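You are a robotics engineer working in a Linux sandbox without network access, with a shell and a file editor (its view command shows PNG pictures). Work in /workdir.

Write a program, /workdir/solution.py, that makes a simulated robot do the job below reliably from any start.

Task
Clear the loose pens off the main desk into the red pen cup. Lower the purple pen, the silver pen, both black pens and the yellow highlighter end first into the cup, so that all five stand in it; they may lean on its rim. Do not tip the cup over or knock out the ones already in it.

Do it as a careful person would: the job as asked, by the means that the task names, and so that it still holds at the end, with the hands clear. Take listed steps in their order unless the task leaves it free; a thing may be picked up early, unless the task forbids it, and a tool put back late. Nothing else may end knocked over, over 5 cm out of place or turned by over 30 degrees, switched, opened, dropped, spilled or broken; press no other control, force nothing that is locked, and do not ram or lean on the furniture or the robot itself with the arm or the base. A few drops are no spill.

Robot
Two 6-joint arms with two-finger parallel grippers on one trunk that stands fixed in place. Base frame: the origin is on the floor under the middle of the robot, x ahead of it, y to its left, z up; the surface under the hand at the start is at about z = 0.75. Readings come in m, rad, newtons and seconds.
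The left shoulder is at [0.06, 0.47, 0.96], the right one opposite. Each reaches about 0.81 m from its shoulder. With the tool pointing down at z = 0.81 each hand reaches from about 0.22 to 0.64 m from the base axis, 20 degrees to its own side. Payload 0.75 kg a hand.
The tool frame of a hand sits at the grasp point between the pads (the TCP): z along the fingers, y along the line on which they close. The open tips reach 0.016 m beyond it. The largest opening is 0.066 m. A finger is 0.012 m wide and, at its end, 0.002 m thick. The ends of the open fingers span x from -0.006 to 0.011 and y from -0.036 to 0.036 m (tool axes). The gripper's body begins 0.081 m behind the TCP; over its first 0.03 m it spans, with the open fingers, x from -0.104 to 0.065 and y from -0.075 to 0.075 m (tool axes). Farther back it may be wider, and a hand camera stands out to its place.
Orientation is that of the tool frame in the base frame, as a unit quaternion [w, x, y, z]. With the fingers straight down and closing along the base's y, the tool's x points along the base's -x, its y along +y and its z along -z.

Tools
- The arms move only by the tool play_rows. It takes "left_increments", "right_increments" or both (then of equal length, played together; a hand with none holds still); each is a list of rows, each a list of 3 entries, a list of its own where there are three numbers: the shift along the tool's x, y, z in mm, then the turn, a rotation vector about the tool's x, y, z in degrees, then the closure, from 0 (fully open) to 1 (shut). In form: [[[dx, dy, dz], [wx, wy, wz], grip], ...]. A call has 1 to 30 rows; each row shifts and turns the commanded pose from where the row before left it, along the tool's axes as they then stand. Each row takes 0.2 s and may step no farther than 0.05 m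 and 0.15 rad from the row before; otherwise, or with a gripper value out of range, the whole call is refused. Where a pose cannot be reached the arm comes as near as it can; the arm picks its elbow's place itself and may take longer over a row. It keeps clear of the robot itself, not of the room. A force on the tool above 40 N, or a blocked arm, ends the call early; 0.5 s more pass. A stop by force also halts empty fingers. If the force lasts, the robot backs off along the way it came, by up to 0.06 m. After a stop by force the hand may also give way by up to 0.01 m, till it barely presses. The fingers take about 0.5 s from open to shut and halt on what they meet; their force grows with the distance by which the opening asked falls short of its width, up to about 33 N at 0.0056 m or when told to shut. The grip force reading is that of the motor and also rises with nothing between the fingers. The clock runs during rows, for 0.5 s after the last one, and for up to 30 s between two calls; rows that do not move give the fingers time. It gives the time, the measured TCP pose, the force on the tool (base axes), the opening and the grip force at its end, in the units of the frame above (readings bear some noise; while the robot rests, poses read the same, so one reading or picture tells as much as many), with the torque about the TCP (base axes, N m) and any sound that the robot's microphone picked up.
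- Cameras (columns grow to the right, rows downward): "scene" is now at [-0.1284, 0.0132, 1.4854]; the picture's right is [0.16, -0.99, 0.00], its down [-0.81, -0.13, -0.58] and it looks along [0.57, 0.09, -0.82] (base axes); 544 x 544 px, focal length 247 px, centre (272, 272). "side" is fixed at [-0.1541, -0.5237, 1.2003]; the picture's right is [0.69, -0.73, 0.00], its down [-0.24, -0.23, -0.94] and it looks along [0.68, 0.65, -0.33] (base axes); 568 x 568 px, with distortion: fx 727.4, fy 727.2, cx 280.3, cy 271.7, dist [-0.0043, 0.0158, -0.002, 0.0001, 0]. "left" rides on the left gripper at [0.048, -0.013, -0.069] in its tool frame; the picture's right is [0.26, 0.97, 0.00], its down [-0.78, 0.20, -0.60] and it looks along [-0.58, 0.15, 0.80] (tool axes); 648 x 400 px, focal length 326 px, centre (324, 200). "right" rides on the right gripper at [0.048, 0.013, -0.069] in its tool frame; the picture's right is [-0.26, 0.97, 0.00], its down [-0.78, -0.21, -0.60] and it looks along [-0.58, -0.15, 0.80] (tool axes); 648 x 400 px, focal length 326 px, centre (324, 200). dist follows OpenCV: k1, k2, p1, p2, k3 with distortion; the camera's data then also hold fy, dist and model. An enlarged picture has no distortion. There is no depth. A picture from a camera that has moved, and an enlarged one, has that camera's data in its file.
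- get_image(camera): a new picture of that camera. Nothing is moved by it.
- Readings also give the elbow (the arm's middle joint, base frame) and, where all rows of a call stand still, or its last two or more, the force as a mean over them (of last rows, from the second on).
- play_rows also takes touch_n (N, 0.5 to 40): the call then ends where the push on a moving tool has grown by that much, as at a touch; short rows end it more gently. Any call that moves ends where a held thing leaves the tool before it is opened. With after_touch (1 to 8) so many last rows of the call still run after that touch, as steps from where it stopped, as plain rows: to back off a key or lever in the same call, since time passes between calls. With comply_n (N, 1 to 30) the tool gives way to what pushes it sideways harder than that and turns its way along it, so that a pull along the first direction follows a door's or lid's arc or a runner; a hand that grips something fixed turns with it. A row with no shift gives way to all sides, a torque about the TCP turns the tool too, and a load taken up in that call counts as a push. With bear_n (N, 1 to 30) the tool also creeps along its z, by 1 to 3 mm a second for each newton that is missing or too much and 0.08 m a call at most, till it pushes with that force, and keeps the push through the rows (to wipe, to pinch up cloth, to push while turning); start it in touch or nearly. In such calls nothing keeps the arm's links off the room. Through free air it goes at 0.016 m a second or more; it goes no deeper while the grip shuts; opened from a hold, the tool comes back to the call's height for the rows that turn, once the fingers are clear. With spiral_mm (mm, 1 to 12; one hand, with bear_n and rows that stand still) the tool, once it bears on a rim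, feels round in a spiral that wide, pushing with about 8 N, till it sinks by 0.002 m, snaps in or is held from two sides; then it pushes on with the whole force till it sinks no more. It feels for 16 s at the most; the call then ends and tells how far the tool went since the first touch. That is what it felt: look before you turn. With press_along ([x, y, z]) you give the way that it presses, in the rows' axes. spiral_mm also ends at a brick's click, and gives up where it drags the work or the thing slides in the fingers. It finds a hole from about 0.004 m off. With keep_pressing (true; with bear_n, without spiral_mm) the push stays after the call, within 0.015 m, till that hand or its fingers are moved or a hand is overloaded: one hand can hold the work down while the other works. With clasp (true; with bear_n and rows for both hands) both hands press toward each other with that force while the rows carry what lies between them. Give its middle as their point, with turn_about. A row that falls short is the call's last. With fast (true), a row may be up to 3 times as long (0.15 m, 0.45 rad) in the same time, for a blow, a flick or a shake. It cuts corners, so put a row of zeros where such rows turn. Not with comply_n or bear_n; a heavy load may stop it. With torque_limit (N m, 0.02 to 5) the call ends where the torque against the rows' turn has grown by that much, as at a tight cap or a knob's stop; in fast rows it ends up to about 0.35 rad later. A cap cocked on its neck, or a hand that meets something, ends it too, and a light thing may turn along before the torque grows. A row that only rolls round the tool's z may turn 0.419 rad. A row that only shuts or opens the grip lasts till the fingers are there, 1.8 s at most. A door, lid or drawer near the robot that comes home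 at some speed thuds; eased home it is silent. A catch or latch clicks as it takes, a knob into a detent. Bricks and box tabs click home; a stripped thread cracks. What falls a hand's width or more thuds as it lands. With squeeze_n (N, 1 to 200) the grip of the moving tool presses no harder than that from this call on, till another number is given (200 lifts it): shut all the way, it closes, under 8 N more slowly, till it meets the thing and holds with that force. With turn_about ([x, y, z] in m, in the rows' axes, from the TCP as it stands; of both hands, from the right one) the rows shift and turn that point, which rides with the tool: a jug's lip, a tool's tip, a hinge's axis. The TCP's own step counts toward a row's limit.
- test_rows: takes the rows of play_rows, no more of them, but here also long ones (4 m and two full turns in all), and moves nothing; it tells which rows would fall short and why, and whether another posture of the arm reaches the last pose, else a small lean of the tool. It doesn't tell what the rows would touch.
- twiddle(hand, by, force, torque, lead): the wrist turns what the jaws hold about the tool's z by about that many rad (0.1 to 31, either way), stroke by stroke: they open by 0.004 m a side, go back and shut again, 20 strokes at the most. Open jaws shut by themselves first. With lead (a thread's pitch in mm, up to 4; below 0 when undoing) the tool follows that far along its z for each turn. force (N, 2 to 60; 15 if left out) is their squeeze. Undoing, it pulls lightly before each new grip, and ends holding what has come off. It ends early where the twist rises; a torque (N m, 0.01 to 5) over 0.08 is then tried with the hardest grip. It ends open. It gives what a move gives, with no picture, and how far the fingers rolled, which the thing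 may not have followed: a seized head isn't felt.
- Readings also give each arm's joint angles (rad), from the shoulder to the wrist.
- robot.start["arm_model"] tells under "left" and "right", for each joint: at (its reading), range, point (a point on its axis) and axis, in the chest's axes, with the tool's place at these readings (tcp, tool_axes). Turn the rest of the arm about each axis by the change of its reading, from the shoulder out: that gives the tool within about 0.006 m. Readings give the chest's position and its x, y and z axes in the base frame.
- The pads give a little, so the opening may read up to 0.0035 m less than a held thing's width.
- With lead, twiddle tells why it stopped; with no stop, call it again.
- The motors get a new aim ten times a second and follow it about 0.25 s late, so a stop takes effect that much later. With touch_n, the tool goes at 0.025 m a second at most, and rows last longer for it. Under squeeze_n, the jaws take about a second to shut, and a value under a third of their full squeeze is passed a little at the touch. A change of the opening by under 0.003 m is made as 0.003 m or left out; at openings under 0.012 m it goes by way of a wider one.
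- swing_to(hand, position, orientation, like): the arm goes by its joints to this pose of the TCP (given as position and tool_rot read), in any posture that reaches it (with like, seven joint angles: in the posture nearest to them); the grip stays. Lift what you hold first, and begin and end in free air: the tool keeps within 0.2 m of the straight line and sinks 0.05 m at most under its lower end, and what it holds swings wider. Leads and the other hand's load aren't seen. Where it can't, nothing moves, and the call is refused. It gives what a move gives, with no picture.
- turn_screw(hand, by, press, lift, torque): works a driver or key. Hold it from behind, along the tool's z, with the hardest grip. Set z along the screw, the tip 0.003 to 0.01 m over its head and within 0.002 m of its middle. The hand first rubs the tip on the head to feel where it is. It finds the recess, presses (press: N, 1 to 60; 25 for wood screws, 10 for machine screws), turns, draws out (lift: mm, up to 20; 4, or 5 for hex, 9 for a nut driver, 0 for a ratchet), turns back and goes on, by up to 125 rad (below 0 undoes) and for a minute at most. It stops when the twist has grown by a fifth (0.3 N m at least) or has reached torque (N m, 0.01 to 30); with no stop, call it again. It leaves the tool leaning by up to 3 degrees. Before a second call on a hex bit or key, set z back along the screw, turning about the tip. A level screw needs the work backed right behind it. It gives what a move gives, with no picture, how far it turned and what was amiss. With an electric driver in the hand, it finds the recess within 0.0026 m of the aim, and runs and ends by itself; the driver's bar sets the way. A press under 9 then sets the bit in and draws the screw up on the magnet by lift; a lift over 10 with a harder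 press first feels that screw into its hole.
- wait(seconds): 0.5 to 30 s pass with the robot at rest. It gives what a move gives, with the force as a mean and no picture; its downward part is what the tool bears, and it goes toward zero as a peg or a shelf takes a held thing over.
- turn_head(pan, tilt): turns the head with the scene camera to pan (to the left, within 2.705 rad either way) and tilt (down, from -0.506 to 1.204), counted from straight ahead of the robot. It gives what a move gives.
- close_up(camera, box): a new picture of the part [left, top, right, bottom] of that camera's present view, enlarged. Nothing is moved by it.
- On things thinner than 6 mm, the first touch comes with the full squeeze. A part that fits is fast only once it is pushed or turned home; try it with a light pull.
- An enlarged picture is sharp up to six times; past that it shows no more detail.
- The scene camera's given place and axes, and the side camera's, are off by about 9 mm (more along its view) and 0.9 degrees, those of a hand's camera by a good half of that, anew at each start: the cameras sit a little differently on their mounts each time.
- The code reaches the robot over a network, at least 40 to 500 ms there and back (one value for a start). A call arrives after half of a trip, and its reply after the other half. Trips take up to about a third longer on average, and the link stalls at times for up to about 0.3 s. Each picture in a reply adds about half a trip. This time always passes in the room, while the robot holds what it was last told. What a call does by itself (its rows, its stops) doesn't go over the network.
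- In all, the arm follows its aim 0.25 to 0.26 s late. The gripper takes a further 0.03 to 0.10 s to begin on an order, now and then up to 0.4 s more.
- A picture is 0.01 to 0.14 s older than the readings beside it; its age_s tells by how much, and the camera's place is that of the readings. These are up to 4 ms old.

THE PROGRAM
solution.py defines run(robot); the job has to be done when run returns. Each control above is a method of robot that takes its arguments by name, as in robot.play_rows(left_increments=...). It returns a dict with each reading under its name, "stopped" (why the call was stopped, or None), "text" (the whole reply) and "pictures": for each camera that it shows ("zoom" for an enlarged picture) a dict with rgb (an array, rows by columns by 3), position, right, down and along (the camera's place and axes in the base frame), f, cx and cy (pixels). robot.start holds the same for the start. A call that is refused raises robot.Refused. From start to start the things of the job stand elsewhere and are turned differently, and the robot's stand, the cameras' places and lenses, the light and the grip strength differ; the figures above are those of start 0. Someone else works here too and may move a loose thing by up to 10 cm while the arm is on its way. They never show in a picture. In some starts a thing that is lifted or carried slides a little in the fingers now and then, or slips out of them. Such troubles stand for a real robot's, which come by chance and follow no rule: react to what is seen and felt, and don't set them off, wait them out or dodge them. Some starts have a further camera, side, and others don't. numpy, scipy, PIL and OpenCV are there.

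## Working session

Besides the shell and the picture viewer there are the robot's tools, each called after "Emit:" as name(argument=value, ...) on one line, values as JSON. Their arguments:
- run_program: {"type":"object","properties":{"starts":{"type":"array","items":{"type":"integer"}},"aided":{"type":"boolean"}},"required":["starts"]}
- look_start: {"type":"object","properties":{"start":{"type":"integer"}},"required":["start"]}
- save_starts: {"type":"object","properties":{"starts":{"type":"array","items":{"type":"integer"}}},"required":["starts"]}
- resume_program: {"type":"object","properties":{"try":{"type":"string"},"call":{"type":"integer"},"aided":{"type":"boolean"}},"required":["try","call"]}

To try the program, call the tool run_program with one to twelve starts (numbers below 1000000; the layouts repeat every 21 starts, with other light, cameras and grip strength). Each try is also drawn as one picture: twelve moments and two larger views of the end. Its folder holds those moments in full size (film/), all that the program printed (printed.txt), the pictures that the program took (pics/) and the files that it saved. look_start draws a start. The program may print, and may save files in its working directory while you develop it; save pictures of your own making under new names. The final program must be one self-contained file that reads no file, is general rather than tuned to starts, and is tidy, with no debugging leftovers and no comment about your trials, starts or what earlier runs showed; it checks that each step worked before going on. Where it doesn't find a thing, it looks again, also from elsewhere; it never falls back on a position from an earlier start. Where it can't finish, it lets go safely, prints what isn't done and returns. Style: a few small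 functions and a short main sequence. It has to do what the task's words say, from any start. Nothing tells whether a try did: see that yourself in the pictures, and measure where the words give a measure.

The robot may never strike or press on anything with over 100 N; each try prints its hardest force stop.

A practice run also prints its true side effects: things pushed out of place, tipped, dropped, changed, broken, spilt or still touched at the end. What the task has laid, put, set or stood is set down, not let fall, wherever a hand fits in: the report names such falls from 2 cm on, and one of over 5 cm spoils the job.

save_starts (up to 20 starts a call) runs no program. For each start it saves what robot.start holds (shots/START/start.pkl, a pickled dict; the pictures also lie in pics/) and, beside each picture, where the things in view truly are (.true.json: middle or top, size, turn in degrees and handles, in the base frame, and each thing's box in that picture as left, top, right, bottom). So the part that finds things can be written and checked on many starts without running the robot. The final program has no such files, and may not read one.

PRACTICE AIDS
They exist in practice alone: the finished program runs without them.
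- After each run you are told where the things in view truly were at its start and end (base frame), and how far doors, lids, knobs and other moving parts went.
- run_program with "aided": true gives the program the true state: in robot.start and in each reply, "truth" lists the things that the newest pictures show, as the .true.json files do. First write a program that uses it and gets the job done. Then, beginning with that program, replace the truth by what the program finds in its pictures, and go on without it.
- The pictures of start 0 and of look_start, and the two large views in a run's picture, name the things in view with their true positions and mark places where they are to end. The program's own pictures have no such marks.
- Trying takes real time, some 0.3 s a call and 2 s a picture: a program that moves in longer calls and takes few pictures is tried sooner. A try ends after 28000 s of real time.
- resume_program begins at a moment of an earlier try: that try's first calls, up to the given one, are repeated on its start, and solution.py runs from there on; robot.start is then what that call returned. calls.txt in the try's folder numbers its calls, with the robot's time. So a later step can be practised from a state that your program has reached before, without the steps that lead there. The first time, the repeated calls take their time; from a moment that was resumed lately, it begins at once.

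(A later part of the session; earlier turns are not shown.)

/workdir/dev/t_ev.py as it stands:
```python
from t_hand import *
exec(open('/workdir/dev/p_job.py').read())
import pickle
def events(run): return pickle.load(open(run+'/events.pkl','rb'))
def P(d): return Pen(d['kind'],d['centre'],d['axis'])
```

```bash
cd /workdir && ls dev && cat build.sh && wc -l dev/p_*.py dev/logger.py && cat dev/p_arm.py
```

```text
base.py
calls.py
d_collect.py
d_truth.py
geo.py
kin.py
layouts.py
load.py
logger.py
mont.py
moves.py
old
p_aided.py
p_arm.py
p_job.py
p_plan.py
p_see.py
short.sh
t_cup.py
t_ev.py
t_finger.py
t_finger2.py
t_fric.py
t_h3.py
t_hand.py
t_hand2.py
t_held.py
t_inv.py
t_l2.py
t_l3.py
t_l4.py
t_lay.py
t_lying.py
t_plan.py
t_s2.py
t_s3.py
t_s4.py
t_s5.py
t_s6.py
t_surv.py
t_surv0.py
t_sw.py
tags.py
#!/bin/sh
cd /workdir/dev; cat p_arm.py p_plan.py p_see.py p_job.py "$@" > ../solution.py; python3 -c "import ast;ast.parse(open('../solution.py').read())"
  147 dev/p_aided.py
  202 dev/p_arm.py
  184 dev/p_job.py
  156 dev/p_plan.py
  235 dev/p_see.py
   74 dev/logger.py
  998 total
"""Lower the loose pens on the desk, one by one and end first, into the red cup."""
from collections import Counter
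from dataclasses import dataclass, replace
from itertools import product

import cv2
import numpy as np
from scipy import ndimage, optimize, spatial
from scipy.spatial.transform import Rotation

# The job. Lengths are in metres and angles in radians.
ORDER = ["purple", "silver", "black", "black", "yellow"]
PEN_SIZE = {"purple": (0.14, 0.009), "silver": (0.14, 0.009), "black": (0.14, 0.009), "yellow": (0.12, 0.013)}
DESK = 0.75
CUP_RADIUS, CUP_HEIGHT, CUP_FLOOR = 0.0375, 0.09, 0.003
SAFE_HEIGHT = DESK + 0.17
WORK_AREA = np.array([0.52, -0.03, DESK])

# The robot.
AHEAD, LEFT, UP = np.eye(3)
SIDE = {"left": 1, "right": -1}
SHOULDER = {"left": np.array([0.06, 0.47, 0.96]), "right": np.array([0.06, -0.47, 0.96])}
MIRROR = {"left": np.array([-1.0, 1, 1, -1, 1, -1]), "right": np.ones(6)}
UPPER_ARM, FOREARM, HAND, CRANK = 0.3059, 0.3, 0.1997, 0.1974
JOINT_MIN = np.array([-3.0, -1.75, 0.40, -3.0, -1.78, -3.0])
JOINT_MAX = np.array([3.0, 1.19, 3.05, 3.0, 2.14, 3.0])
MAX_OPENING = 0.066
FINGERTIP = np.array([0.008, 0.0, 0.016])
# One finger, from its tip back: near x, far x, thickness and z, in the tool frame.
FINGER = np.array([[-0.004, 0.008, 0.002, 0.016], [-0.009, 0.011, 0.008, 0.003], [-0.012, 0.013, 0.014, -0.01],
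                   [-0.015, 0.015, 0.018, -0.02], [-0.02, 0.02, 0.023, -0.035], [-0.028, 0.028, 0.027, -0.052]])


class Trouble(Exception):
    """A step did not work out as planned."""


# ---------------------------------------------------------------- geometry

def unit(v):
    return np.asarray(v, float) / np.linalg.norm(v)


def heading(angle):
    return np.array([np.cos(angle), np.sin(angle), 0.0])


def bearing(v):
    return np.arctan2(v[1], v[0])


def turn(rotvec):
    return Rotation.from_rotvec(rotvec).as_matrix()


def turn_y(a):
    return np.array([[np.cos(a), 0, np.sin(a)], [0, 1, 0], [-np.sin(a), 0, np.cos(a)]])


def turn_z(a):
    return np.array([[np.cos(a), -np.sin(a), 0], [np.sin(a), np.cos(a), 0], [0, 0, 1]])


def frame(first, second):
    """Right-handed axes: one exactly along first, the next as near to second as can be."""
    third = unit(np.cross(first, second))
    return np.column_stack([first, np.cross(third, first), third])


def fingers_down(direction, tilt, roll=0.0):
    """Tool rotation that straddles a level direction, with the fingertips leading along it by tilt."""
    return turn(direction * roll) @ turn_z(bearing(direction)) @ turn_y(np.pi - tilt)


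def forward(hand, joints):
    """Tool position and rotation for six joint angles."""
    a = joints * MIRROR[hand]
    elbow = SHOULDER[hand] + (turn_z(a[0]) @ turn_y(a[1] + CRANK))[:, 2] * UPPER_ARM
    forearm = turn_z(a[0]) @ turn_y(a[1] + a[2])
    rot = forearm @ turn_z(a[3]) @ turn_y(a[4]) @ turn_z(a[5])
    return elbow + forearm[:, 2] * FOREARM + rot[:, 2] * HAND, rot


def inverse(hand, pos, rot):
    """The posture with the wrist bent downward that reaches a tool pose, or None."""
    wrist = pos - rot[:, 2] * HAND - SHOULDER[hand]
    cos_bend = (wrist @ wrist - UPPER_ARM ** 2 - FOREARM ** 2) / (2 * UPPER_ARM * FOREARM)
    if abs(cos_bend) >= 1:
        return None
    bend = np.arccos(cos_bend)
    pitch = (np.arctan2(np.hypot(*wrist[:2]), wrist[2])
             - np.arctan2(FOREARM * np.sin(bend), UPPER_ARM + FOREARM * cos_bend))
    m = (turn_z(bearing(wrist)) @ turn_y(pitch + bend)).T @ rot
    joints = MIRROR[hand] * [bearing(wrist), pitch - CRANK, bend + CRANK, np.arctan2(m[1, 2], m[0, 2]),
                             np.arccos(np.clip(m[2, 2], -1, 1)), np.arctan2(m[2, 1], -m[2, 0])]
    return joints if np.all(joints > JOINT_MIN) and np.all(joints < JOINT_MAX) else None


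# ---------------------------------------------------------------- moving

class Arm:
    """One arm, moved in absolute poses, with the sag and friction of its soft joints offset."""

    def __init__(self, robot, hand):
        self.robot, self.hand = robot, hand
        self.closure = 0.0
        self.mount_votes = 0.0
        self.extra_sag, self.extra_friction = np.zeros((2, 6))
        self._read(robot.start)
        self.command = self.pos, self.rot

    def _read(self, reply):
        w, x, y, z = reply[self.hand + "_tool_rot"]
        self.pos = np.array(reply[self.hand + "_position"])
        self.rot = Rotation.from_quat([x, y, z, w]).as_matrix()
        self.joints = np.delete(reply[self.hand + "_joint angles"], 2)
        self.gap = reply[self.hand + "_finger_gap"]
        if reply.get("stopped"):
            self.command = self.pos, self.rot
            raise Trouble(reply["stopped"])

    def _aim(self, joints, step):
        """The command that brings the joints to these angles while they move by step."""
        outward = heading(joints[0] * MIRROR[self.hand][0])
        lever = FOREARM * np.sin(joints[1] + joints[2]) + 0.1 * forward(self.hand, joints)[1][:, 2] @ outward
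        reach = lever + UPPER_ARM * np.sin(joints[1] + CRANK)
        sag = np.array([0, 0.05 * reach, 0.016 * lever, 0, 0, 0])
        friction = np.array([0.003, 0.038 * abs(reach), 0.025 * abs(lever), 0.003, 0.004, 0.004])
        return joints - sag - self.extra_sag + (friction + self.extra_friction) * np.clip(step / 0.002, -1, 1)

    def _play(self, rows, **options):
        for first in range(0, len(rows), 30):
            self._read(self.robot.play_rows(**{self.hand + "_increments": rows[first:first + 30]}, **options))

    def _rows_to(self, aim):
        pos, rot = forward(self.hand, aim)
        shift = self.command[1].T @ (pos - self.command[0])
        spin = Rotation.from_matrix(self.command[1].T @ rot).as_rotvec()
        parts = int(max(np.linalg.norm(shift) / 0.048, np.linalg.norm(spin) / 0.145)) + 1
        self.command = pos, rot
        return [[(turn(-spin * k / parts) @ shift * 1000 / parts).tolist(),
                 np.degrees(spin / parts).tolist(), self.closure] for k in range(parts)]

    def _still(self, count):
        return [[[0, 0, 0], [0, 0, 0], self.closure]] * count

    def _follow(self, path, learn=True):
        """Pass through these postures, and learn from what the joints then still lack."""
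        if any(joints is None for joints in path) or np.abs(np.diff(path, axis=0)).max() > 1.0:
            raise Trouble("out of reach")
        steps = np.diff(path, axis=0) * (len(path) - 1)
        aims = [self._aim(joints, step) for joints, step in zip(path, [steps[0], *steps])]
        self._play([row for aim in aims for row in self._rows_to(aim)] + self._still(2))
        lack = learn * np.clip(path[-1] - self.joints, -0.008, 0.008) * (np.abs(steps[-1]) > 0.01)
        self.extra_sag -= 0.25 * lack
        self.extra_friction += 0.25 * lack * np.sign(steps[-1])

    def move(self, pos, rot=None, step=0.02):
        """Go to a pose along a straight line, by about step a row."""
        spin = np.zeros(3) if rot is None else Rotation.from_matrix(self.rot.T @ rot).as_rotvec()
        count = int(max(np.linalg.norm(pos - self.pos) / step, np.linalg.norm(spin) / 0.1)) + 1
        self._follow([self.joints] + [inverse(self.hand, self.pos + (pos - self.pos) * s, self.rot @ turn(spin * s))
                                      for s in np.arange(1, count + 1) / count])

    def swing(self, pos, rot, tip=FINGERTIP):
        """Go to a pose by turning the joints evenly, raised wherever the tip would dip on the way."""
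        goal = inverse(self.hand, pos, rot)
        if goal is None:
            raise Trouble("out of reach")
        floor = min(SAFE_HEIGHT, (pos + rot @ tip)[2])
        count = int(max(np.linalg.norm(goal - self.joints) / 0.13, np.linalg.norm(pos - self.pos) / 0.03)) + 1
        path = [self.joints]
        for joints in np.linspace(self.joints, goal, count + 1)[1:]:
            pos, rot = forward(self.hand, joints)
            raised = inverse(self.hand, pos + UP * max(0, floor - (pos + rot @ tip)[2]), rot)
            path.append(joints if raised is None else raised)
        self._follow(path)

    def descend(self, pos, rot, heights):
        """Come down on a pose by way of these heights over it, until the hand no longer follows."""
        self.move(pos + UP * heights[0], rot)
        path = [inverse(self.hand, pos + UP * height, rot) for height in heights]
        for k, step in enumerate(-np.diff(heights)):
            before = self.pos[2]
            self._follow(path[k:k + 2], learn=False)
            if k and before - self.pos[2] < step / 2:
                return

    def rise(self, tip=FINGERTIP):
        """Go straight up until the tip is above everything on the desk."""
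        lack = SAFE_HEIGHT - (self.pos + self.rot @ tip)[2]
        if lack > 0.005:
            self.move(self.pos + UP * lack)

    def grip(self, opening):
        self.closure = float(1 - opening / MAX_OPENING)
        self._play(self._still(3))

    def look(self):
        return develop(self.robot.get_image(camera=self.hand)["pictures"][self.hand])
```

```bash
cd /workdir && cat dev/p_plan.py && cat dev/t_plan.py
```

```text
# ---------------------------------------------------------------- planning

STUBS = {"purple": (0.025, 0.035, 0.045), "silver": (0.025, 0.035, 0.045), "black": (0.025, 0.035, 0.045),
         "yellow": (0.019, 0.027)}
FINGER_ROOM = 0.017
HOVER = 0.15
STANDBY = 0.155


@dataclass
class Pen:
    kind: str
    centre: np.ndarray
    axis: np.ndarray

    @property
    def length(self):
        return PEN_SIZE[self.kind][0]

    @property
    def width(self):
        return PEN_SIZE[self.kind][1]

    def point(self, share):
        """A point on the axis: 0 is the end to be held, 1 the end that goes in first."""
        return self.centre + np.multiply.outer(np.asarray(share) - 0.5, self.axis) * self.length

    def moved(self, pos, rot=np.eye(3)):
        return Pen(self.kind, pos + rot @ self.centre, rot @ self.axis)

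    def seen_from(self, pos, rot):
        return self.moved(-rot.T @ pos, rot.T)


@dataclass
class Scene:
    """The desk as the head camera has it."""
    cup: np.ndarray
    pens: list
    clutter: np.ndarray
    overview: dict


@dataclass
class Grasp:
    hand: str
    pen: Pen
    stub: float
    tilt: float
    roll: float

    def pose(self, back=0.0):
        """The tool pose with the fingertips on the desk astride the pen, or back from there with its end in view."""
        rot = fingers_down(self.pen.axis, self.tilt, self.roll)
        spot = self.pen.point(self.stub / self.pen.length) - UP * self.pen.width / 2
        return spot - rot @ (FINGERTIP + [-(self.stub + 0.01) * (back / HOVER) ** 1.5, 0, back]), rot

    def overhead(self, back=0.0):
        pos, rot = self.pose(back)
        return pos + UP * max(0, SAFE_HEIGHT - (pos + rot @ FINGERTIP)[2]), rot

    def held(self):
        """The pen in the tool frame."""
        return self.pen.seen_from(*self.pose())


def hand_outline(opening):
    """Points on the fingers, their rail and the camera mounts, in the tool frame."""
    fingers = [(x, side * (opening / 2 + thick), z) for *xs, thick, z in FINGER for x in xs for side in (-1, 1)]
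    rail = list(product((-0.02, 0.02), np.linspace(-0.075, 0.075, 7), [-0.075]))
    mounts = [(x, y, z) for y in (-0.026, 0.026) for x, z in
              ((0.04, -0.07), (0.065, -0.07), (0.065, -0.095), (-0.06, -0.09), (-0.104, -0.09), (-0.13, -0.12))]
    return np.array(fingers + rail + mounts)


def crowding(points, spots, radius, height, margin):
    """By how much the points come closer than margin to upright columns that stand on the spots."""
    if not len(spots):
        return 0.0
    out = spatial.distance.cdist(points[:, :2], np.asarray(spots)[:, :2]).min(axis=1) - radius
    over = points[:, 2] - DESK - height
    clearance = np.where((out > 0) & (over > 0), np.hypot(out, over), np.maximum(out, over))
    return max(0.0, margin - clearance.min())


def awkwardness(hand, poses):
    """A cost that grows toward the limits of the arm; infinite if it cannot pass through the poses."""
    path = [inverse(hand, pos, rot) for pos, rot in poses]
    if any(joints is None for joints in path) or np.abs(np.diff(path, axis=0)).max() > 1.5:
        return np.inf
    room = np.minimum(path - JOINT_MIN, JOINT_MAX - path).min(axis=0)
    straight_wrist = np.maximum(0.45 - np.array(path)[:, 4], 0).max()
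    return 8 * np.maximum([0, 0.1, 0.25, 0.9, 0.2, 0.3] - room, 0).sum() + 8 * straight_wrist


def standing_position(held, rot, cup):
    """Where the tool is when the held pen stands on the cup's floor and crosses the cup's middle."""
    return cup + UP * CUP_FLOOR + 0.05 * (rot @ held.axis) * [1, 1, 0] - rot @ held.point(1)


def plan_insertion(hand, held, scene):
    """Cost and tool rotation for standing a held pen in the cup: from the side, its top leaning away from the head."""
    options, outline = [], hand_outline(held.width)
    for angle, lean, pitch in product(*map(np.radians, ([55, 65, 75, 85, 95], [12, 6, 0, -8], [0, 8, 15]))):
        approach = heading(-SIDE[hand] * angle)
        rot = frame(unit(-UP - AHEAD * np.tan(lean) - approach * np.tan(pitch)), approach) @ frame(held.axis, UP).T
        pos = standing_position(held, rot, scene.cup)
        cost = awkwardness(hand, [(pos + UP * rise, rot) for rise in (STANDBY + 0.02, 0.07, -0.015)])
        points = pos + outline @ rot.T
        options.append((cost + 2 * abs(angle - np.radians(75)) + 8 * (np.radians(12) - lean) + 5 * pitch
                        + 300 * crowding(points, scene.clutter, 0.005, 0.045, 0.015)
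                        + 300 * max(0, DESK + 0.035 - points[:, 2].min()), rot))
    return min(options, key=lambda option: option[0])


def grasp_cost(grasp, scene):
    pos, rot = grasp.pose()
    poses = [grasp.overhead(HOVER), grasp.pose(HOVER), grasp.pose(0.06), grasp.pose(-0.015), grasp.overhead()]
    cost = awkwardness(grasp.hand, poses)
    if cost == np.inf:
        return cost
    outline = hand_outline(grasp.pen.width + FINGER_ROOM) @ rot.T
    points = np.vstack([outline + grasp.pose(back)[0] for back in (0, 0.025, 0.06, 0.1)]
                       + [outline + pos + 0.04 * UP, hand_outline(MAX_OPENING) @ rot.T + grasp.pose(HOVER)[0]])
    others = [p for pen in scene.pens if np.any(pen.centre != grasp.pen.centre) for p in pen.point(np.linspace(0, 1, 30))]
    return (cost + 4 * abs(grasp.tilt - np.radians(30)) + 60 * grasp.roll ** 2 + 100 * grasp.stub
            + 3 * np.linalg.norm(pos - SHOULDER[grasp.hand])
            + 400 * crowding(points, [scene.cup], CUP_RADIUS, CUP_HEIGHT, 0.02)
            + 200 * crowding(points, [scene.cup + 0.015 * AHEAD], 0.048, 0.135, 0.015)
            + 300 * crowding(points, scene.clutter, 0.003, 0.045, 0.012)
            + 300 * crowding(points, others, 0.006, 0.011, 0.005))


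def plan_grasp(kind, scene, failed):
    """The pen, the hand, the place on the pen and the lean of the fingers that leave the most room."""
    options = []
    for pen, hand, way, tilt in product(scene.pens, SIDE, (1, -1), np.radians([10, 20, 30, 38])):
        if pen.kind == kind:
            grasps = [Grasp(hand, replace(pen, axis=way * pen.axis), stub, tilt, roll)
                      for stub in STUBS[kind] for roll in np.radians([0, -7, 7, -13, 13])]
            repeats = sum(1 + (old.tilt == tilt) for old in failed
                          if old.hand == hand and np.linalg.norm(old.pen.point(0) - grasps[0].pen.point(0)) < 0.02)
            shared = plan_insertion(hand, grasps[0].held(), scene)[0] / 2 + 0.6 * repeats
            options += [(shared + grasp_cost(grasp, scene), grasp) for grasp in grasps]
    cost, grasp = min(options, key=lambda option: option[0])
    if cost == np.inf:
        raise Trouble("neither hand reaches it")
    return grasp


def lookout_pose(hand, x=0.38):
    """Out of the head camera's way, with the hand's own camera on the middle of the desk."""
    pos = np.array([x, 0.34 * SIDE[hand], DESK + 0.29])
    return pos, fingers_down(heading(bearing(WORK_AREA - pos)), np.radians(18))


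from t_ev import *
M=pickle.load(open('/tmp/maps.pkl','rb')); from layouts import things
for s,(tag,c,K) in enumerate(M[:21]):
    t=time.time(); c=np.float32(c); pens=find_pens(c,ORDER); K=[Pen(*k) for k in K]; T=things(s)
    err=max(min(np.linalg.norm((p.centre-k.centre)[:2]) for k in K if k.kind==p.kind) for p in pens)
    off=K[0].centre-kinds(T)[0][1]['centre']; cup=np.array([t['centre'] for t in T if t['name']=='pen cup'][0])+off; cup[2]=DESK
    sc=Scene(cup,pens,find_clutter(c),None); out=[]
    for kind in ORDER:
        g=plan_grasp(kind,sc,[]); pos,rot=g.pose(); held=g.held(); ci,R=plan_insertion(g.hand,held,sc)
        outline=hand_outline(g.pen.width+FINGER_ROOM); pts=np.vstack([outline@rot.T+p for p in(pos,pos-0.025*rot[:,2],pos-0.08*rot[:,2])])
        c1=0.1-crowding(pts,[sc.cup],CUP_RADIUS,CUP_HEIGHT,0.1); c2=0.1-crowding(pts,sc.clutter,0,0.042,0.1); d=R@held.axis
        out.append(f"{g.hand[0]} s{g.stub*1e3:.0f} t{np.degrees(g.tilt):.0f} r{np.degrees(g.roll):.0f} {min(c1,.099)*1e3:.0f}/{min(c2,.099)*1e3:.0f} c{grasp_cost(g,sc):.0f}+{ci:.0f}")
        sc.pens=[p for p in sc.pens if np.any(p.centre!=g.pen.centre)]
    print(s,len(pens),f'e{err*1e3:.0f}',' | '.join(out),f'{time.time()-t:.0f}s')
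```

```bash
cd /workdir && cat dev/p_see.py
```

```text
# ---------------------------------------------------------------- seeing

CELL = 0.001
# Weights on log red, green and blue under which such a pen exceeds the desk by about 1, and a shadow does not.
COLOUR_KEY = {"purple": (2.4, -5, 2.6), "silver": (-24, 40, -16), "black": (-0.4, -0.4, -0.4), "yellow": (0.3, 1.3, -1.6)}
RING = np.array([heading(angle) for angle in np.linspace(0, 2 * np.pi, 48, endpoint=False)])
MOUNT_SHIFTS = np.array([(x, y, 0) for x, y in product(np.arange(-0.01, 0.0101, 0.0005), repeat=2)])


def project(picture, points):
    rays = points - picture["position"]
    flat = np.stack([rays @ picture["right"], rays @ picture["down"]], axis=-1)
    return [picture["cx"], picture["cy"]] + picture["f"] * flat / np.maximum(rays @ picture["along"], 1e-3)[..., None]


def develop(picture):
    """Add the logarithm of the colours, in which light and exposure are mere offsets."""
    return {**picture, "log": np.log(cv2.GaussianBlur(picture["rgb"].astype(np.float32), (0, 0), 0.7) + 12)}


def sample(picture, pixels):
    """Log colours at a grid of pixel places; NaN where the picture does not show them."""
    return cv2.remap(picture["log"], (pixels - 0.5).astype(np.float32), None, cv2.INTER_LINEAR,
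                     borderValue=(np.nan,) * 3)


class Head:
    """The head camera, turned to the desk, with enlarged views of any part of it."""

    def __init__(self, robot):
        self.robot = robot
        robot.turn_head(pan=0, tilt=0.85)
        self.view = robot.get_image(camera="scene")["pictures"]["scene"]

    def look(self, centre, reach):
        half = self.view["f"] * reach / ((centre - self.view["position"]) @ self.view["along"])
        box = np.tile(project(self.view, centre).round(), 2) + round(half) * np.array([-1, -1, 1, 1])
        return develop(self.robot.close_up(camera="scene", box=box.astype(int).tolist())["pictures"]["zoom"])


def grid(centre, axis, side, reach):
    """Points of a plane: rows step along axis and columns along side, as far as reach says."""
    rows, columns = (np.arange(-round(r / CELL), round(r / CELL) + 1) * CELL for r in reach)
    return centre + rows[:, None, None] * axis + columns[:, None] * side


def finger_outline(arm, side):
    """The edge of one finger as its own camera sees it, in the base frame."""
    outline = np.array([(0.015, 0.018, -0.02), (0.008, 0.0015, 0.016), (-0.004, 0, 0.016), (-0.015, 0.003, -0.02)])
    return arm.pos + (outline + [0, arm.gap / 2, 0]) * [1, side, 1] @ arm.rot.T


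def align_to_fingers(picture, arm):
    """Correct the place of a hand camera by where its fingers appear, and blank the fingers out."""
    shifts = MOUNT_SHIFTS @ arm.rot.T
    for side, first in product((-1, 1), (0, 2)):
        edge = project(picture, np.linspace(*finger_outline(arm, side)[first:first + 2], 14) - shifts[:, None])
        outward = -2 * side * unit(edge[0, -1] - edge[0, 0])[::-1] * [1, -1]
        step = (sample(picture, edge + outward) - sample(picture, edge - outward)).mean(axis=2)
        arm.mount_votes = arm.mount_votes + np.nan_to_num(step).clip(-0.3, 0.6).mean(axis=1)
    picture = {**picture, "position": picture["position"] + shifts[np.argmax(arm.mount_votes)]}
    hidden = np.zeros(picture["log"].shape[:2], np.uint8)
    for side in (-1, 1):
        a, b, c, d = project(picture, finger_outline(arm, side))
        cv2.fillPoly(hidden, [np.int32([b + 6 * (a - b), b, c, c + 6 * (d - c)])], 1)
    picture["log"][cv2.dilate(hidden, np.ones((7, 7))) > 0] = np.nan
    return picture


def stand_out(values):
    """By how much each place exceeds its surroundings, from 0 to 1; NaN stays NaN."""
    levels = np.uint8(np.clip(128 + 20 * np.nan_to_num(values - np.nanmedian(values)), 0, 255))
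    return np.clip((np.float32(levels) - cv2.medianBlur(levels, 35)) / 20, 0, 1) + 0 * values


def bar_kernel(length, width, angle):
    """Weights that average over a bar at this angle to the columns, less the strips beside it."""
    steps = np.arange(-round(length / 2 / CELL) - 12, round(length / 2 / CELL) + 13) * CELL
    along = np.abs(steps[:, None] * np.cos(angle) + steps * np.sin(angle))
    across = np.abs(steps * np.cos(angle) - steps[:, None] * np.sin(angle))
    bar = np.clip((width / 2 - across) / CELL + 0.5, 0, 1) * (along < length / 2)
    flanks = np.clip((0.003 - np.abs(across - width / 2 - 0.006)) / CELL + 0.5, 0, 1) * (along < length / 2)
    return np.float32(bar / bar.sum() - flanks / flanks.sum())


def bar_scores(evidence, length, width, angles):
    """For each place, the score and the angle of the best bar centred there."""
    scores = np.array([cv2.filter2D(np.nan_to_num(evidence), -1, bar_kernel(length, width, angle),
                                    borderType=cv2.BORDER_CONSTANT) for angle in angles])
    return scores.max(axis=0), angles[scores.argmax(axis=0)]


def bar_start(evidence, cell, angle, width):
    """Where the bar through a cell begins, measured from that cell, and whether that beginning shows."""
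    steps = np.arange(-100, 101)
    offsets = np.linspace(-1, 1, 13) * (width / 2 + 0.005) / CELL
    rows = cell[0] + steps[:, None] * np.cos(angle) - offsets * np.sin(angle)
    columns = cell[1] + steps[:, None] * np.sin(angle) + offsets * np.cos(angle)
    strip = ndimage.map_coordinates(evidence, [rows, columns], order=1, cval=np.nan)
    profile = np.sort(strip[:, 3:10], axis=1)[:, 3:].mean(axis=1) - np.nan_to_num(np.fmin(strip[:, 0], strip[:, -1]))
    gains = np.cumsum(np.nan_to_num(profile - 0.4 * np.nanpercentile(profile, 80)))
    last = np.argmax(gains - np.minimum.accumulate(gains))
    first = last - np.argmin(gains[last::-1])
    return steps[first] * CELL, first > 3 and np.isfinite(profile[first - 3])


def colour_evidence(colours, kind):
    evidence = stand_out(colours @ np.float32(COLOUR_KEY[kind]))
    return ndimage.grey_closing(np.nan_to_num(evidence) ** 2, 5) + 0 * evidence if kind == "black" else evidence


def edge_evidence(picture, pixels):
    """Where sharp upright edges lie close together, as along a shiny pen and unlike along its shadow."""
    smooth = cv2.GaussianBlur(picture["log"], (3, 9), 0)
    detail = cv2.GaussianBlur(np.abs(smooth - cv2.GaussianBlur(smooth, (7, 1), 0)), (5, 5), 0)
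    detail = sample({"log": detail}, pixels).mean(axis=2)
    evidence = np.clip(np.nan_to_num(detail - 2 * np.nanmedian(detail)) / 0.012, 0, 1)
    return ndimage.grey_closing(evidence, (1, 7)) + 0 * detail


def best_bar(evidence, points, centre, reach, pen, swing):
    """Score, cell and angle of the bar that best fits part of a pen, the nearer to centre the better."""
    scores, angles = bar_scores(evidence, 0.6 * pen.length, pen.width, np.arange(-swing, swing + 0.01, 0.02))
    away = np.linalg.norm(points - centre, axis=2) / reach
    cell = np.unravel_index(np.argmax(scores * (1 - 0.3 * away ** 2).clip(0)), scores.shape)
    return scores[cell], cell, angles[cell]


def trace_lying(picture, pen, slack):
    """Find a lying pen near where it is expected, by the half that is to be held. Also tells if that end shows."""
    points = grid(pen.point(0.3), pen.axis, np.cross(UP, pen.axis), (0.075 + slack, 0.03 + slack))
    pixels = project(picture, points)
    evidence = edge_evidence(picture, pixels) if pen.kind == "silver" else colour_evidence(sample(picture, pixels), pen.kind)
    score, cell, angle = best_bar(evidence, points, pen.point(0.3), slack, pen, swing=0.24)
    first, end_shows = bar_start(evidence, cell, angle, pen.width)
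    axis = turn(UP * angle) @ pen.axis
    found = Pen(pen.kind, points[cell] + axis * (first + 0.002 + pen.length / 2), axis)
    if score < 0.25 or np.linalg.norm(found.point(0) - pen.point(0)) > slack + 0.015:
        raise Trouble("the pen is not where it was")
    return found, end_shows


def trace_held(picture, before, pen, normal):
    """Find the hanging pen in the plane of the finger pads, as a bar that an earlier picture lacks."""
    side = np.cross(normal, pen.axis)
    points = grid(pen.point(0.7), -pen.axis, side, (0.125, 0.08))
    now = sample(picture, project(picture, points))
    change = now - sample(before, project(before, points))
    change = np.abs(change - np.nanmedian(change, axis=(0, 1))).max(axis=2)
    scale = 8 if pen.kind == "silver" else 3
    contrast = np.max([stand_out(sign * scale * now[..., k]) for sign in (1, -1) for k in (0, 2)], axis=0)
    evidence = np.minimum(contrast, scale * change)
    score, cell, angle = best_bar(evidence, points, pen.point(0.7), 0.06, pen, swing=0.6)
    if score < 0.25:
        raise Trouble("the held pen is not in sight")
    axis = pen.axis * np.cos(angle) - side * np.sin(angle)
    return Pen(pen.kind, points[cell] - axis * (bar_start(evidence, cell, angle, pen.width)[0] + pen.length / 2), axis)


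def red_pixels(picture):
    """The pixel places of the largest red thing, out to its glossy edges."""
    excess = picture["log"][..., :1] - picture["log"][..., 1:]
    core = ndimage.binary_opening(excess.min(axis=2) > 0.5, iterations=2)
    blobs, count = ndimage.label(ndimage.binary_dilation(core, iterations=6))
    sizes = np.bincount(blobs[core], minlength=count + 1)
    if sizes.max() < 300:
        raise Trouble("the cup is not in sight")
    away = ndimage.distance_transform_edt(~core | (blobs != sizes.argmax())) / np.sqrt(sizes.max())
    excess = excess - np.nanmedian(excess[(away > 0.15) & (away < 0.5)], axis=0)
    return np.argwhere(ndimage.binary_opening((excess > [0.33, 0.25]).all(axis=2)) & (away < 0.15))[:, ::-1]


def cylinder(radius, height):
    return np.vstack([RING * radius, RING * radius + UP * height])


def locate_cup(picture, guess, on_desk):
    """The middle of the cup's base, fitted to its red outline."""
    pixels = red_pixels(picture)
    extent = (pixels @ RING[:, :2].T).max(axis=0) + np.abs(RING[:, :2]).max(axis=1) / 2

    def misfit(cup):
        outline = (project(picture, cup + cylinder(CUP_RADIUS, CUP_HEIGHT)) @ RING[:, :2].T).max(axis=0)
        return np.append(outline - extent, 1e4 * on_desk * (cup[2] - DESK))

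    fit = optimize.least_squares(misfit, optimize.least_squares(misfit, guess).x, loss="soft_l1", f_scale=0.5, x_scale=0.01)
    if np.median(np.abs(fit.fun)) > 0.05 * np.sqrt(len(pixels)):
        raise Trouble("the red outline is not that of the upright cup")
    return fit.x


DESK_GRID = grid(WORK_AREA + 0.005 * UP, AHEAD, LEFT, (0.25, 0.43))


def desk_map(pictures, cup):
    """Log colours of the desk top as if from above; NaN where the cup and the pens in it may hide the desk."""
    merged = np.nan
    for picture in pictures:
        hidden = np.zeros(picture["log"].shape[:2], np.uint8)
        cv2.fillConvexPoly(hidden, cv2.convexHull(np.int32(project(picture, cup + cylinder(0.041, 0.14)))), 1)
        shown = {"log": np.where(hidden[..., None], np.nan, picture["log"])}
        merged = np.where(np.isnan(merged), sample(shown, project(picture, DESK_GRID)), merged)
    return merged


def find_leads(colours):
    """Where dark lines run out of the map, as cables do and pens do not."""
    dark = stand_out(colours @ np.float32(COLOUR_KEY["black"]))
    unseen = ndimage.binary_dilation(np.isnan(dark), iterations=3, border_value=1)
    return ndimage.binary_dilation(ndimage.binary_propagation(unseen & (dark > 0.7), mask=dark > 0.7), iterations=4)


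def find_pens(colours, expected):
    """The loose pens on a map of the desk. Those that are not expected there have to show more plainly."""
    pens, expected, colours, leads = [], list(expected), colours.copy(), find_leads(colours)
    for kind in ("yellow", "purple", "black", "black", "silver"):
        evidence = colour_evidence(colours, kind) * ~(leads & (kind in ("black", "silver")))
        scores, angles = bar_scores(evidence, *PEN_SIZE[kind], np.radians(np.arange(0, 180, 4)))
        scores[np.abs(DESK_GRID[..., 0] - WORK_AREA[0]) > 0.2] = 0
        cell = np.unravel_index(scores.argmax(), scores.shape)
        if scores[cell] > (0.3 if sum(pen.kind == kind for pen in pens) < expected.count(kind) else 0.5):
            pens.append(Pen(kind, DESK_GRID[cell], heading(angles[cell])))
            along, _, across = np.abs((DESK_GRID - DESK_GRID[cell]) @ frame(pens[-1].axis, UP)).T
            colours[((along < pens[-1].length / 2 + 0.008) & (across < pens[-1].width / 2 + 0.004)).T] = np.nan
    return pens


def find_clutter(colours):
    """Points on the bulky things that are paler in tint than the desk."""
    tint = colours @ np.float32(COLOUR_KEY["silver"])
    tint = cv2.blur(np.nan_to_num(tint - np.nanmedian(tint)), (9, 9)).clip(0)
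    bulky = ndimage.binary_opening(cv2.morphologyEx(tint, cv2.MORPH_TOPHAT, np.ones((201, 1))) > 0.45, np.ones((35, 35)))
    return DESK_GRID[::8, ::8][bulky[::8, ::8]]
```

```bash
cd /workdir && cat dev/p_job.py && cat dev/logger.py
```

```text
# ---------------------------------------------------------------- the job

DESK_STEPS = [0.024, 0.013, 0.009, 0.005, 0.001, -0.003, -0.007, -0.011]
CUP_STEPS = [0.125, 0.1, 0.088, 0.076, 0.064, 0.054, 0.044, 0.036, 0.028, 0.02, 0.012, 0.004, -0.003]
TRIES = 5


def sight_cup(head, cup):
    """A picture of the cup and the space above it, and where the cup stands in that picture."""
    picture = head.look(cup + 0.12 * UP, 0.2)
    return picture, locate_cup(picture, cup, on_desk=True)


def park(arm, x=0.38):
    pos, rot = lookout_pose(arm.hand, x)
    if arm.closure:
        arm.grip(MAX_OPENING)
    if np.linalg.norm(arm.pos - pos) > 0.03:
        arm.swing(pos, rot)


def survey(head, arms, to_do):
    """Clear the view and map the desk."""
    for arm in arms.values():
        park(arm)
    overview, cup = sight_cup(head, locate_cup(head.look(WORK_AREA, 0.3), WORK_AREA, on_desk=True))
    colours = desk_map([head.look(WORK_AREA + LEFT * y, 0.25) for y in (0.2, -0.2)], cup)
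    return Scene(cup, find_pens(colours, to_do), find_clutter(colours), overview)


def search(arms, scene, to_do):
    """Look with the hands' cameras for pens that the head does not see, and add them to the scene."""
    for x, arm in product((0.38, 0.56), arms.values()):
        park(arm, x)
        picture = align_to_fingers(arm.look(), arm)
        try:
            picture["position"] = picture["position"] + scene.cup - locate_cup(picture, scene.cup, on_desk=False)
        except Trouble:
            continue
        scene.pens += [pen for pen in find_pens(desk_map([picture], scene.cup), to_do[:1])
                       if pen.kind not in [known.kind for known in scene.pens]]
        if to_do and to_do[0] in [pen.kind for pen in scene.pens]:
            break
    for arm in arms.values():
        park(arm)


def rehearse(head, arm, held, rot, scene):
    """Take the empty hand to where it will lower the pen. Gives how much farther on it has the cup than the head."""
    offset = np.zeros(3)
    for _ in range(3):
        arm.swing(standing_position(held, rot, scene.cup + offset) + 0.11 * UP - 0.025 * rot[:, 2], rot)
        last, offset = offset, locate_cup(align_to_fingers(arm.look(), arm), scene.cup, on_desk=False) - scene.cup
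        if np.linalg.norm(sight_cup(head, scene.cup)[1] - scene.cup) > 0.008 or np.linalg.norm(offset) > 0.06:
            raise Trouble("the cup is not where it was")
        if np.linalg.norm(offset - last) < 0.015:
            return offset
    raise Trouble("the hand does not see the cup steadily")


def sight_lying(arm, grasp, slack):
    """The grasp as the hand's camera corrects it, and whether the pen lay about where it was thought to."""
    pen, end_shows = trace_lying(align_to_fingers(arm.look(), arm), grasp.pen, slack)
    along, _, across = np.abs((pen.point(0) - grasp.pen.point(0)) @ frame(pen.axis, UP))
    return replace(grasp, pen=pen), end_shows and along < slack and across < slack / 2


def close_in(arm, grasp, back, slack):
    for _ in range(3):
        arm.move(*grasp.pose(back))
        grasp, settled = sight_lying(arm, grasp, slack)
        if settled:
            break
    return grasp


def pick(arm, grasp):
    """Close in on the pen by sight, feel for the desk and grip. Gives the grasp as it was made."""
    arm.swing(*grasp.overhead(HOVER))
    grasp = close_in(arm, grasp, HOVER, 0.03)
    arm.grip(grasp.pen.width + FINGER_ROOM)
    grasp = close_in(arm, grasp, 0.06, 0.016)
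    for _ in range(3):
        grasp = close_in(arm, grasp, 0.028, 0.01)
        pos, rot = grasp.pose()
        arm.descend(pos, rot, DESK_STEPS)
        felt = replace(grasp, pen=grasp.pen.moved(UP * max(-0.003, arm.pos[2] - pos[2])))
        felt = sight_lying(arm, felt, 0.01)[0]
        along, _, across = np.abs((felt.pose()[0] - arm.pos) @ frame(felt.pen.axis, UP))
        if along < 0.009 and across < 0.006:
            arm.grip(0)
            if abs(arm.gap - grasp.pen.width) > 0.0045:
                raise Trouble("the fingers did not close on the pen")
            return felt
    raise Trouble("the fingers did not come down astride the pen")


def sight_held(head, arm, held, offset, scene):
    """The held pen in the tool frame, as the head sees it. Also brings the cup's place up to date."""
    if arm.gap < held.width - 0.005:
        raise Trouble("the pen slipped out")
    picture, scene.cup = sight_cup(head, scene.cup)
    pos = arm.pos - offset
    return trace_held(picture, scene.overview, held.moved(pos, arm.rot), arm.rot[:, 1]).seen_from(pos, arm.rot)


def line_up(head, arm, held, rot, offset, scene):
    """Bring the pen's tip over the cup by sight. Gives the pen in the tool frame and the tool's rotation."""
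    for _ in range(5):
        arm.swing(standing_position(held, rot, scene.cup + offset) + UP * STANDBY, rot, held.point(1))
        last, held = held, sight_held(head, arm, held, offset, scene)
        if held.axis @ last.axis < np.cos(np.radians(10)):
            cost, rot = plan_insertion(arm.hand, held, scene)
            if cost > 12:
                raise Trouble("the pen cannot be stood up as it is held")
        elif np.linalg.norm((standing_position(held, arm.rot, scene.cup + offset) - arm.pos)[:2]) < 0.008:
            return held, rot
    raise Trouble("the pen did not come over the cup")


def insert(head, arm, held, rot, offset, scene):
    """Lower the pen until it stands in the cup; where something is in the way, try beside that."""
    for aside, allowed in ((0, 0.018), (0.011, 0.018), (-0.011, 0.03), (0, 0.04)):
        arm.rise(held.point(1))
        held, rot = line_up(head, arm, held, rot, offset, scene)
        pos = standing_position(held, rot, scene.cup + offset) + LEFT * aside
        arm.descend(pos, rot, CUP_STEPS)
        if arm.pos[2] - pos[2] < allowed and np.linalg.norm(sight_cup(head, scene.cup)[1] - scene.cup) < 0.025:
            return
    raise Trouble("the pen does not go down into the cup")


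def let_go(arm):
    arm.grip(0.03)
    arm.move(arm.pos - 0.05 * arm.rot[:, 2], step=0.01)
    arm.rise()


def put_back(arm, grasp):
    arm.rise(grasp.held().point(1))
    arm.swing(*grasp.overhead(), grasp.held().point(1))
    arm.descend(*grasp.pose(), [0.05, *DESK_STEPS])


def stow(head, arm, grasp, scene):
    """Take one pen from the desk to the cup. If that fails, the pen goes back and the hand ends clear."""
    rot = plan_insertion(arm.hand, grasp.held(), scene)[1]
    offset = rehearse(head, arm, grasp.held(), rot, scene)
    try:
        grasp = pick(arm, replace(grasp, pen=grasp.pen.moved(offset * [1, 1, 0])))
        try:
            insert(head, arm, grasp.pen.seen_from(arm.pos, arm.rot), rot, offset, scene)
        except Trouble:
            if arm.gap > 0.003:
                put_back(arm, grasp)
            raise
    finally:
        let_go(arm)


def run(robot):
    head, arms = Head(robot), {hand: Arm(robot, hand) for hand in SIDE}
    to_do, given_up, failed, setbacks = list(ORDER), [], [], 0
    for _ in range(20):
        try:
            scene = survey(head, arms, to_do)
            if not to_do or to_do[0] not in [pen.kind for pen in scene.pens]:
                search(arms, scene, to_do)
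            to_do += list((Counter(pen.kind for pen in scene.pens) - Counter(to_do + given_up)).elements())
            if not to_do:
                break
            if to_do[0] not in [pen.kind for pen in scene.pens]:
                raise Trouble("it is not in sight")
            failed.append(plan_grasp(to_do[0], scene, failed))
            stow(head, arms[failed[-1].hand], failed[-1], scene)
            to_do, setbacks = to_do[1:], 0
        except Trouble as trouble:
            print(f"{to_do[0] if to_do else 'last look'}: {trouble}")
            setbacks += 1
            if setbacks == TRIES:
                given_up, to_do, setbacks = given_up + to_do[:1], to_do[1:], 0
    for arm in arms.values():
        park(arm)
    print("Not in the cup: " + ", ".join(given_up + to_do) if given_up + to_do else "All five pens stand in the cup.")
import sys as _sys, pickle as _pickle, traceback as _tb
np.set_printoptions(precision=3,suppress=True,linewidth=220)
_DBG=open('dbg.txt','w')
def dbg(*a): print(*a,file=_DBG,flush=True)
class Logged:
    def __init__(s,robot):
        s._r=robot; s.start=robot.start; s.Refused=robot.Refused; s.log=[]; s.truth=[]; s.npic=0; s.events=[]; s.score=0
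        s._add('start',{},robot.start,'')
    def _add(s,name,kw,r,tag):
        q={k:v for k,v in r.items() if k not in('pictures','text')}
        if 'sound' in r.get('text','').lower() or 'thud' in r.get('text','').lower(): dbg('   sound:',[l for l in r['text'].split('\n') if 'sound' in l.lower() or 'thud' in l.lower()])
        q['pictures']={c:{k:v for k,v in p.items() if k!='rgb'} for c,p in r.get('pictures',{}).items()}
        s.log.append((name,kw,q,{'tag':tag}))
    def __getattr__(s,name):
        if name.startswith('_') or name=='kinds': raise AttributeError(name)
        f=getattr(s._r,name)
        def g(**kw):
            r=f(**kw); fr=_sys._getframe(1)
            while fr.f_code.co_name in('look','sight_cup','w','<listcomp>','<dictcomp>','<genexpr>','_play','_follow'): fr=fr.f_back
            s._add(name,kw,r,fr.f_code.co_name)
            if r.get('pictures'):
                s.npic+=1
                if 'truth' in r: s.truth=r['truth']
            return r
        return g
def _slim(x):
    if isinstance(x,Arm): return dict(hand=x.hand,pos=x.pos,rot=x.rot,gap=x.gap,joints=x.joints)
    if isinstance(x,Pen): return dict(kind=x.kind,centre=x.centre,axis=x.axis)
    if isinstance(x,Grasp): return dict(hand=x.hand,pen=_slim(x.pen),stub=x.stub,tilt=x.tilt,roll=x.roll)
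    if isinstance(x,Scene): return dict(cup=x.cup.copy(),pens=_slim(x.pens))
    if isinstance(x,(list,tuple)): return [_slim(v) for v in x]
    if isinstance(x,(float,int,str,bool,np.generic)) or (isinstance(x,np.ndarray) and x.size<50): return x
    return None
_R=[None]
def _watch(name):
    if name not in globals(): return
    f=globals()[name]
    def w(*a,**k):
        R=_R[0]; args=_slim(a); n0=len(R.log)
        try: r=f(*a,**k)
        except Trouble as e:
            R.events.append((name,n0,len(R.log),args,str(e),None)); dbg(f'  !{name} call {len(R.log)-1} pic {R.npic-1}: {str(e)[:110]}'); raise
        R.events.append((name,n0,len(R.log),args,None,_slim(r))); _show(name,R,a,r); return r
    globals()[name]=w
def _tp(R): return [t for t in R.truth if t['name'] in('pen','highlighter')]
def _tc(R): return next((t for t in R.truth if t['name']=='pen cup'),None)
def _mm(v): return (np.asarray(v)*1e3).round().astype(int).tolist()
def _incup(R):
    c=_tc(R); return [(_mm((np.array(t['centre'])-c['centre'])[:2]),_mm(t['foot_top_z'][0]-0.753)) for t in _tp(R) if t['centre'][2]>0.775] if c else ''
def _show(name,R,a,r):
    if name=='plan_grasp': dbg(f'PLAN {r.pen.kind} {r.hand} stub {r.stub*1e3:.0f} tilt {np.degrees(r.tilt):.0f} roll {np.degrees(r.roll):.0f} at {r.pen.point(0)[:2]} az {np.degrees(bearing(r.pen.axis)):.0f} cost {grasp_cost(r,a[1]):.1f} call {len(R.log)}')
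    if name=='best_bar': R.score=r[0]
    if name=='trace_lying': _DBG.write(f' |p{R.npic-1} {R.score:.2f}{"" if r[1] else " noend"} {_mm((r[0].point(0)-a[1].point(0))@frame(a[1].axis,np.cross(UP,a[1].axis)))[:2]} {np.degrees(np.cross(a[1].axis,r[0].axis)[2]):.0f}d')
    if name=='rehearse': dbg(f'   offset {_mm(r)} p{R.npic-2}')
    if name=='descend':
        f=[l[2] for l in R.log if 'left_position' in l[2]][-1][a[0].hand+'_ft_force']; _DBG.write(f' |down {_mm(a[0].pos-a[1])} F{f[2]:.0f}')
    if name=='pick': dbg(f' |gap {a[0].gap}')
    if name=='sight_held':
        arm=a[1]; p=r.moved(arm.pos-a[3],arm.rot); e=a[2].moved(arm.pos-a[3],arm.rot); c=_tc(R); s=''; cup=a[4].cup
        if c and _tp(R):
            t=max(_tp(R),key=lambda t:t['centre'][2]); s=f'err {_mm(p.centre-cup-(np.array(t["centre"])-[*c["centre"][:2],DESK]))}'
        dbg(f'   p{R.npic-1} held {R.score:.2f} d {_mm(p.point(1)-e.point(1))} tip {_mm(p.point(1)-cup)} axis {p.axis.round(2)} {s}')
    if name=='insert': dbg(' |released',_incup(R))
    if name in('survey','search'):
        sc=r or a[1]; c=_tc(R); dbg(f'{name.upper()} t {[l[2]["t"] for l in R.log if "t" in l[2]][-1]:.0f} cup {_mm(sc.cup[:2])}',''.join(p.kind[0] for p in sc.pens),*(['true',_mm(c['centre'][:2]),_incup(R)] if c else []))
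for _n in('plan_grasp','best_bar','trace_lying','rehearse','pick','sight_held','insert','survey','put_back','search','stow','let_go'): _watch(_n)
descend=Arm.descend; _watch('descend'); Arm.descend=descend
_run=run
def run(robot):
    r=_R[0]=Logged(robot)
    try: _run(r)
    except Exception: dbg(_tb.format_exc()); raise
    finally:
        _pickle.dump(r.log,open('log.pkl','wb')); _pickle.dump(r.events,open('events.pkl','wb'))
```

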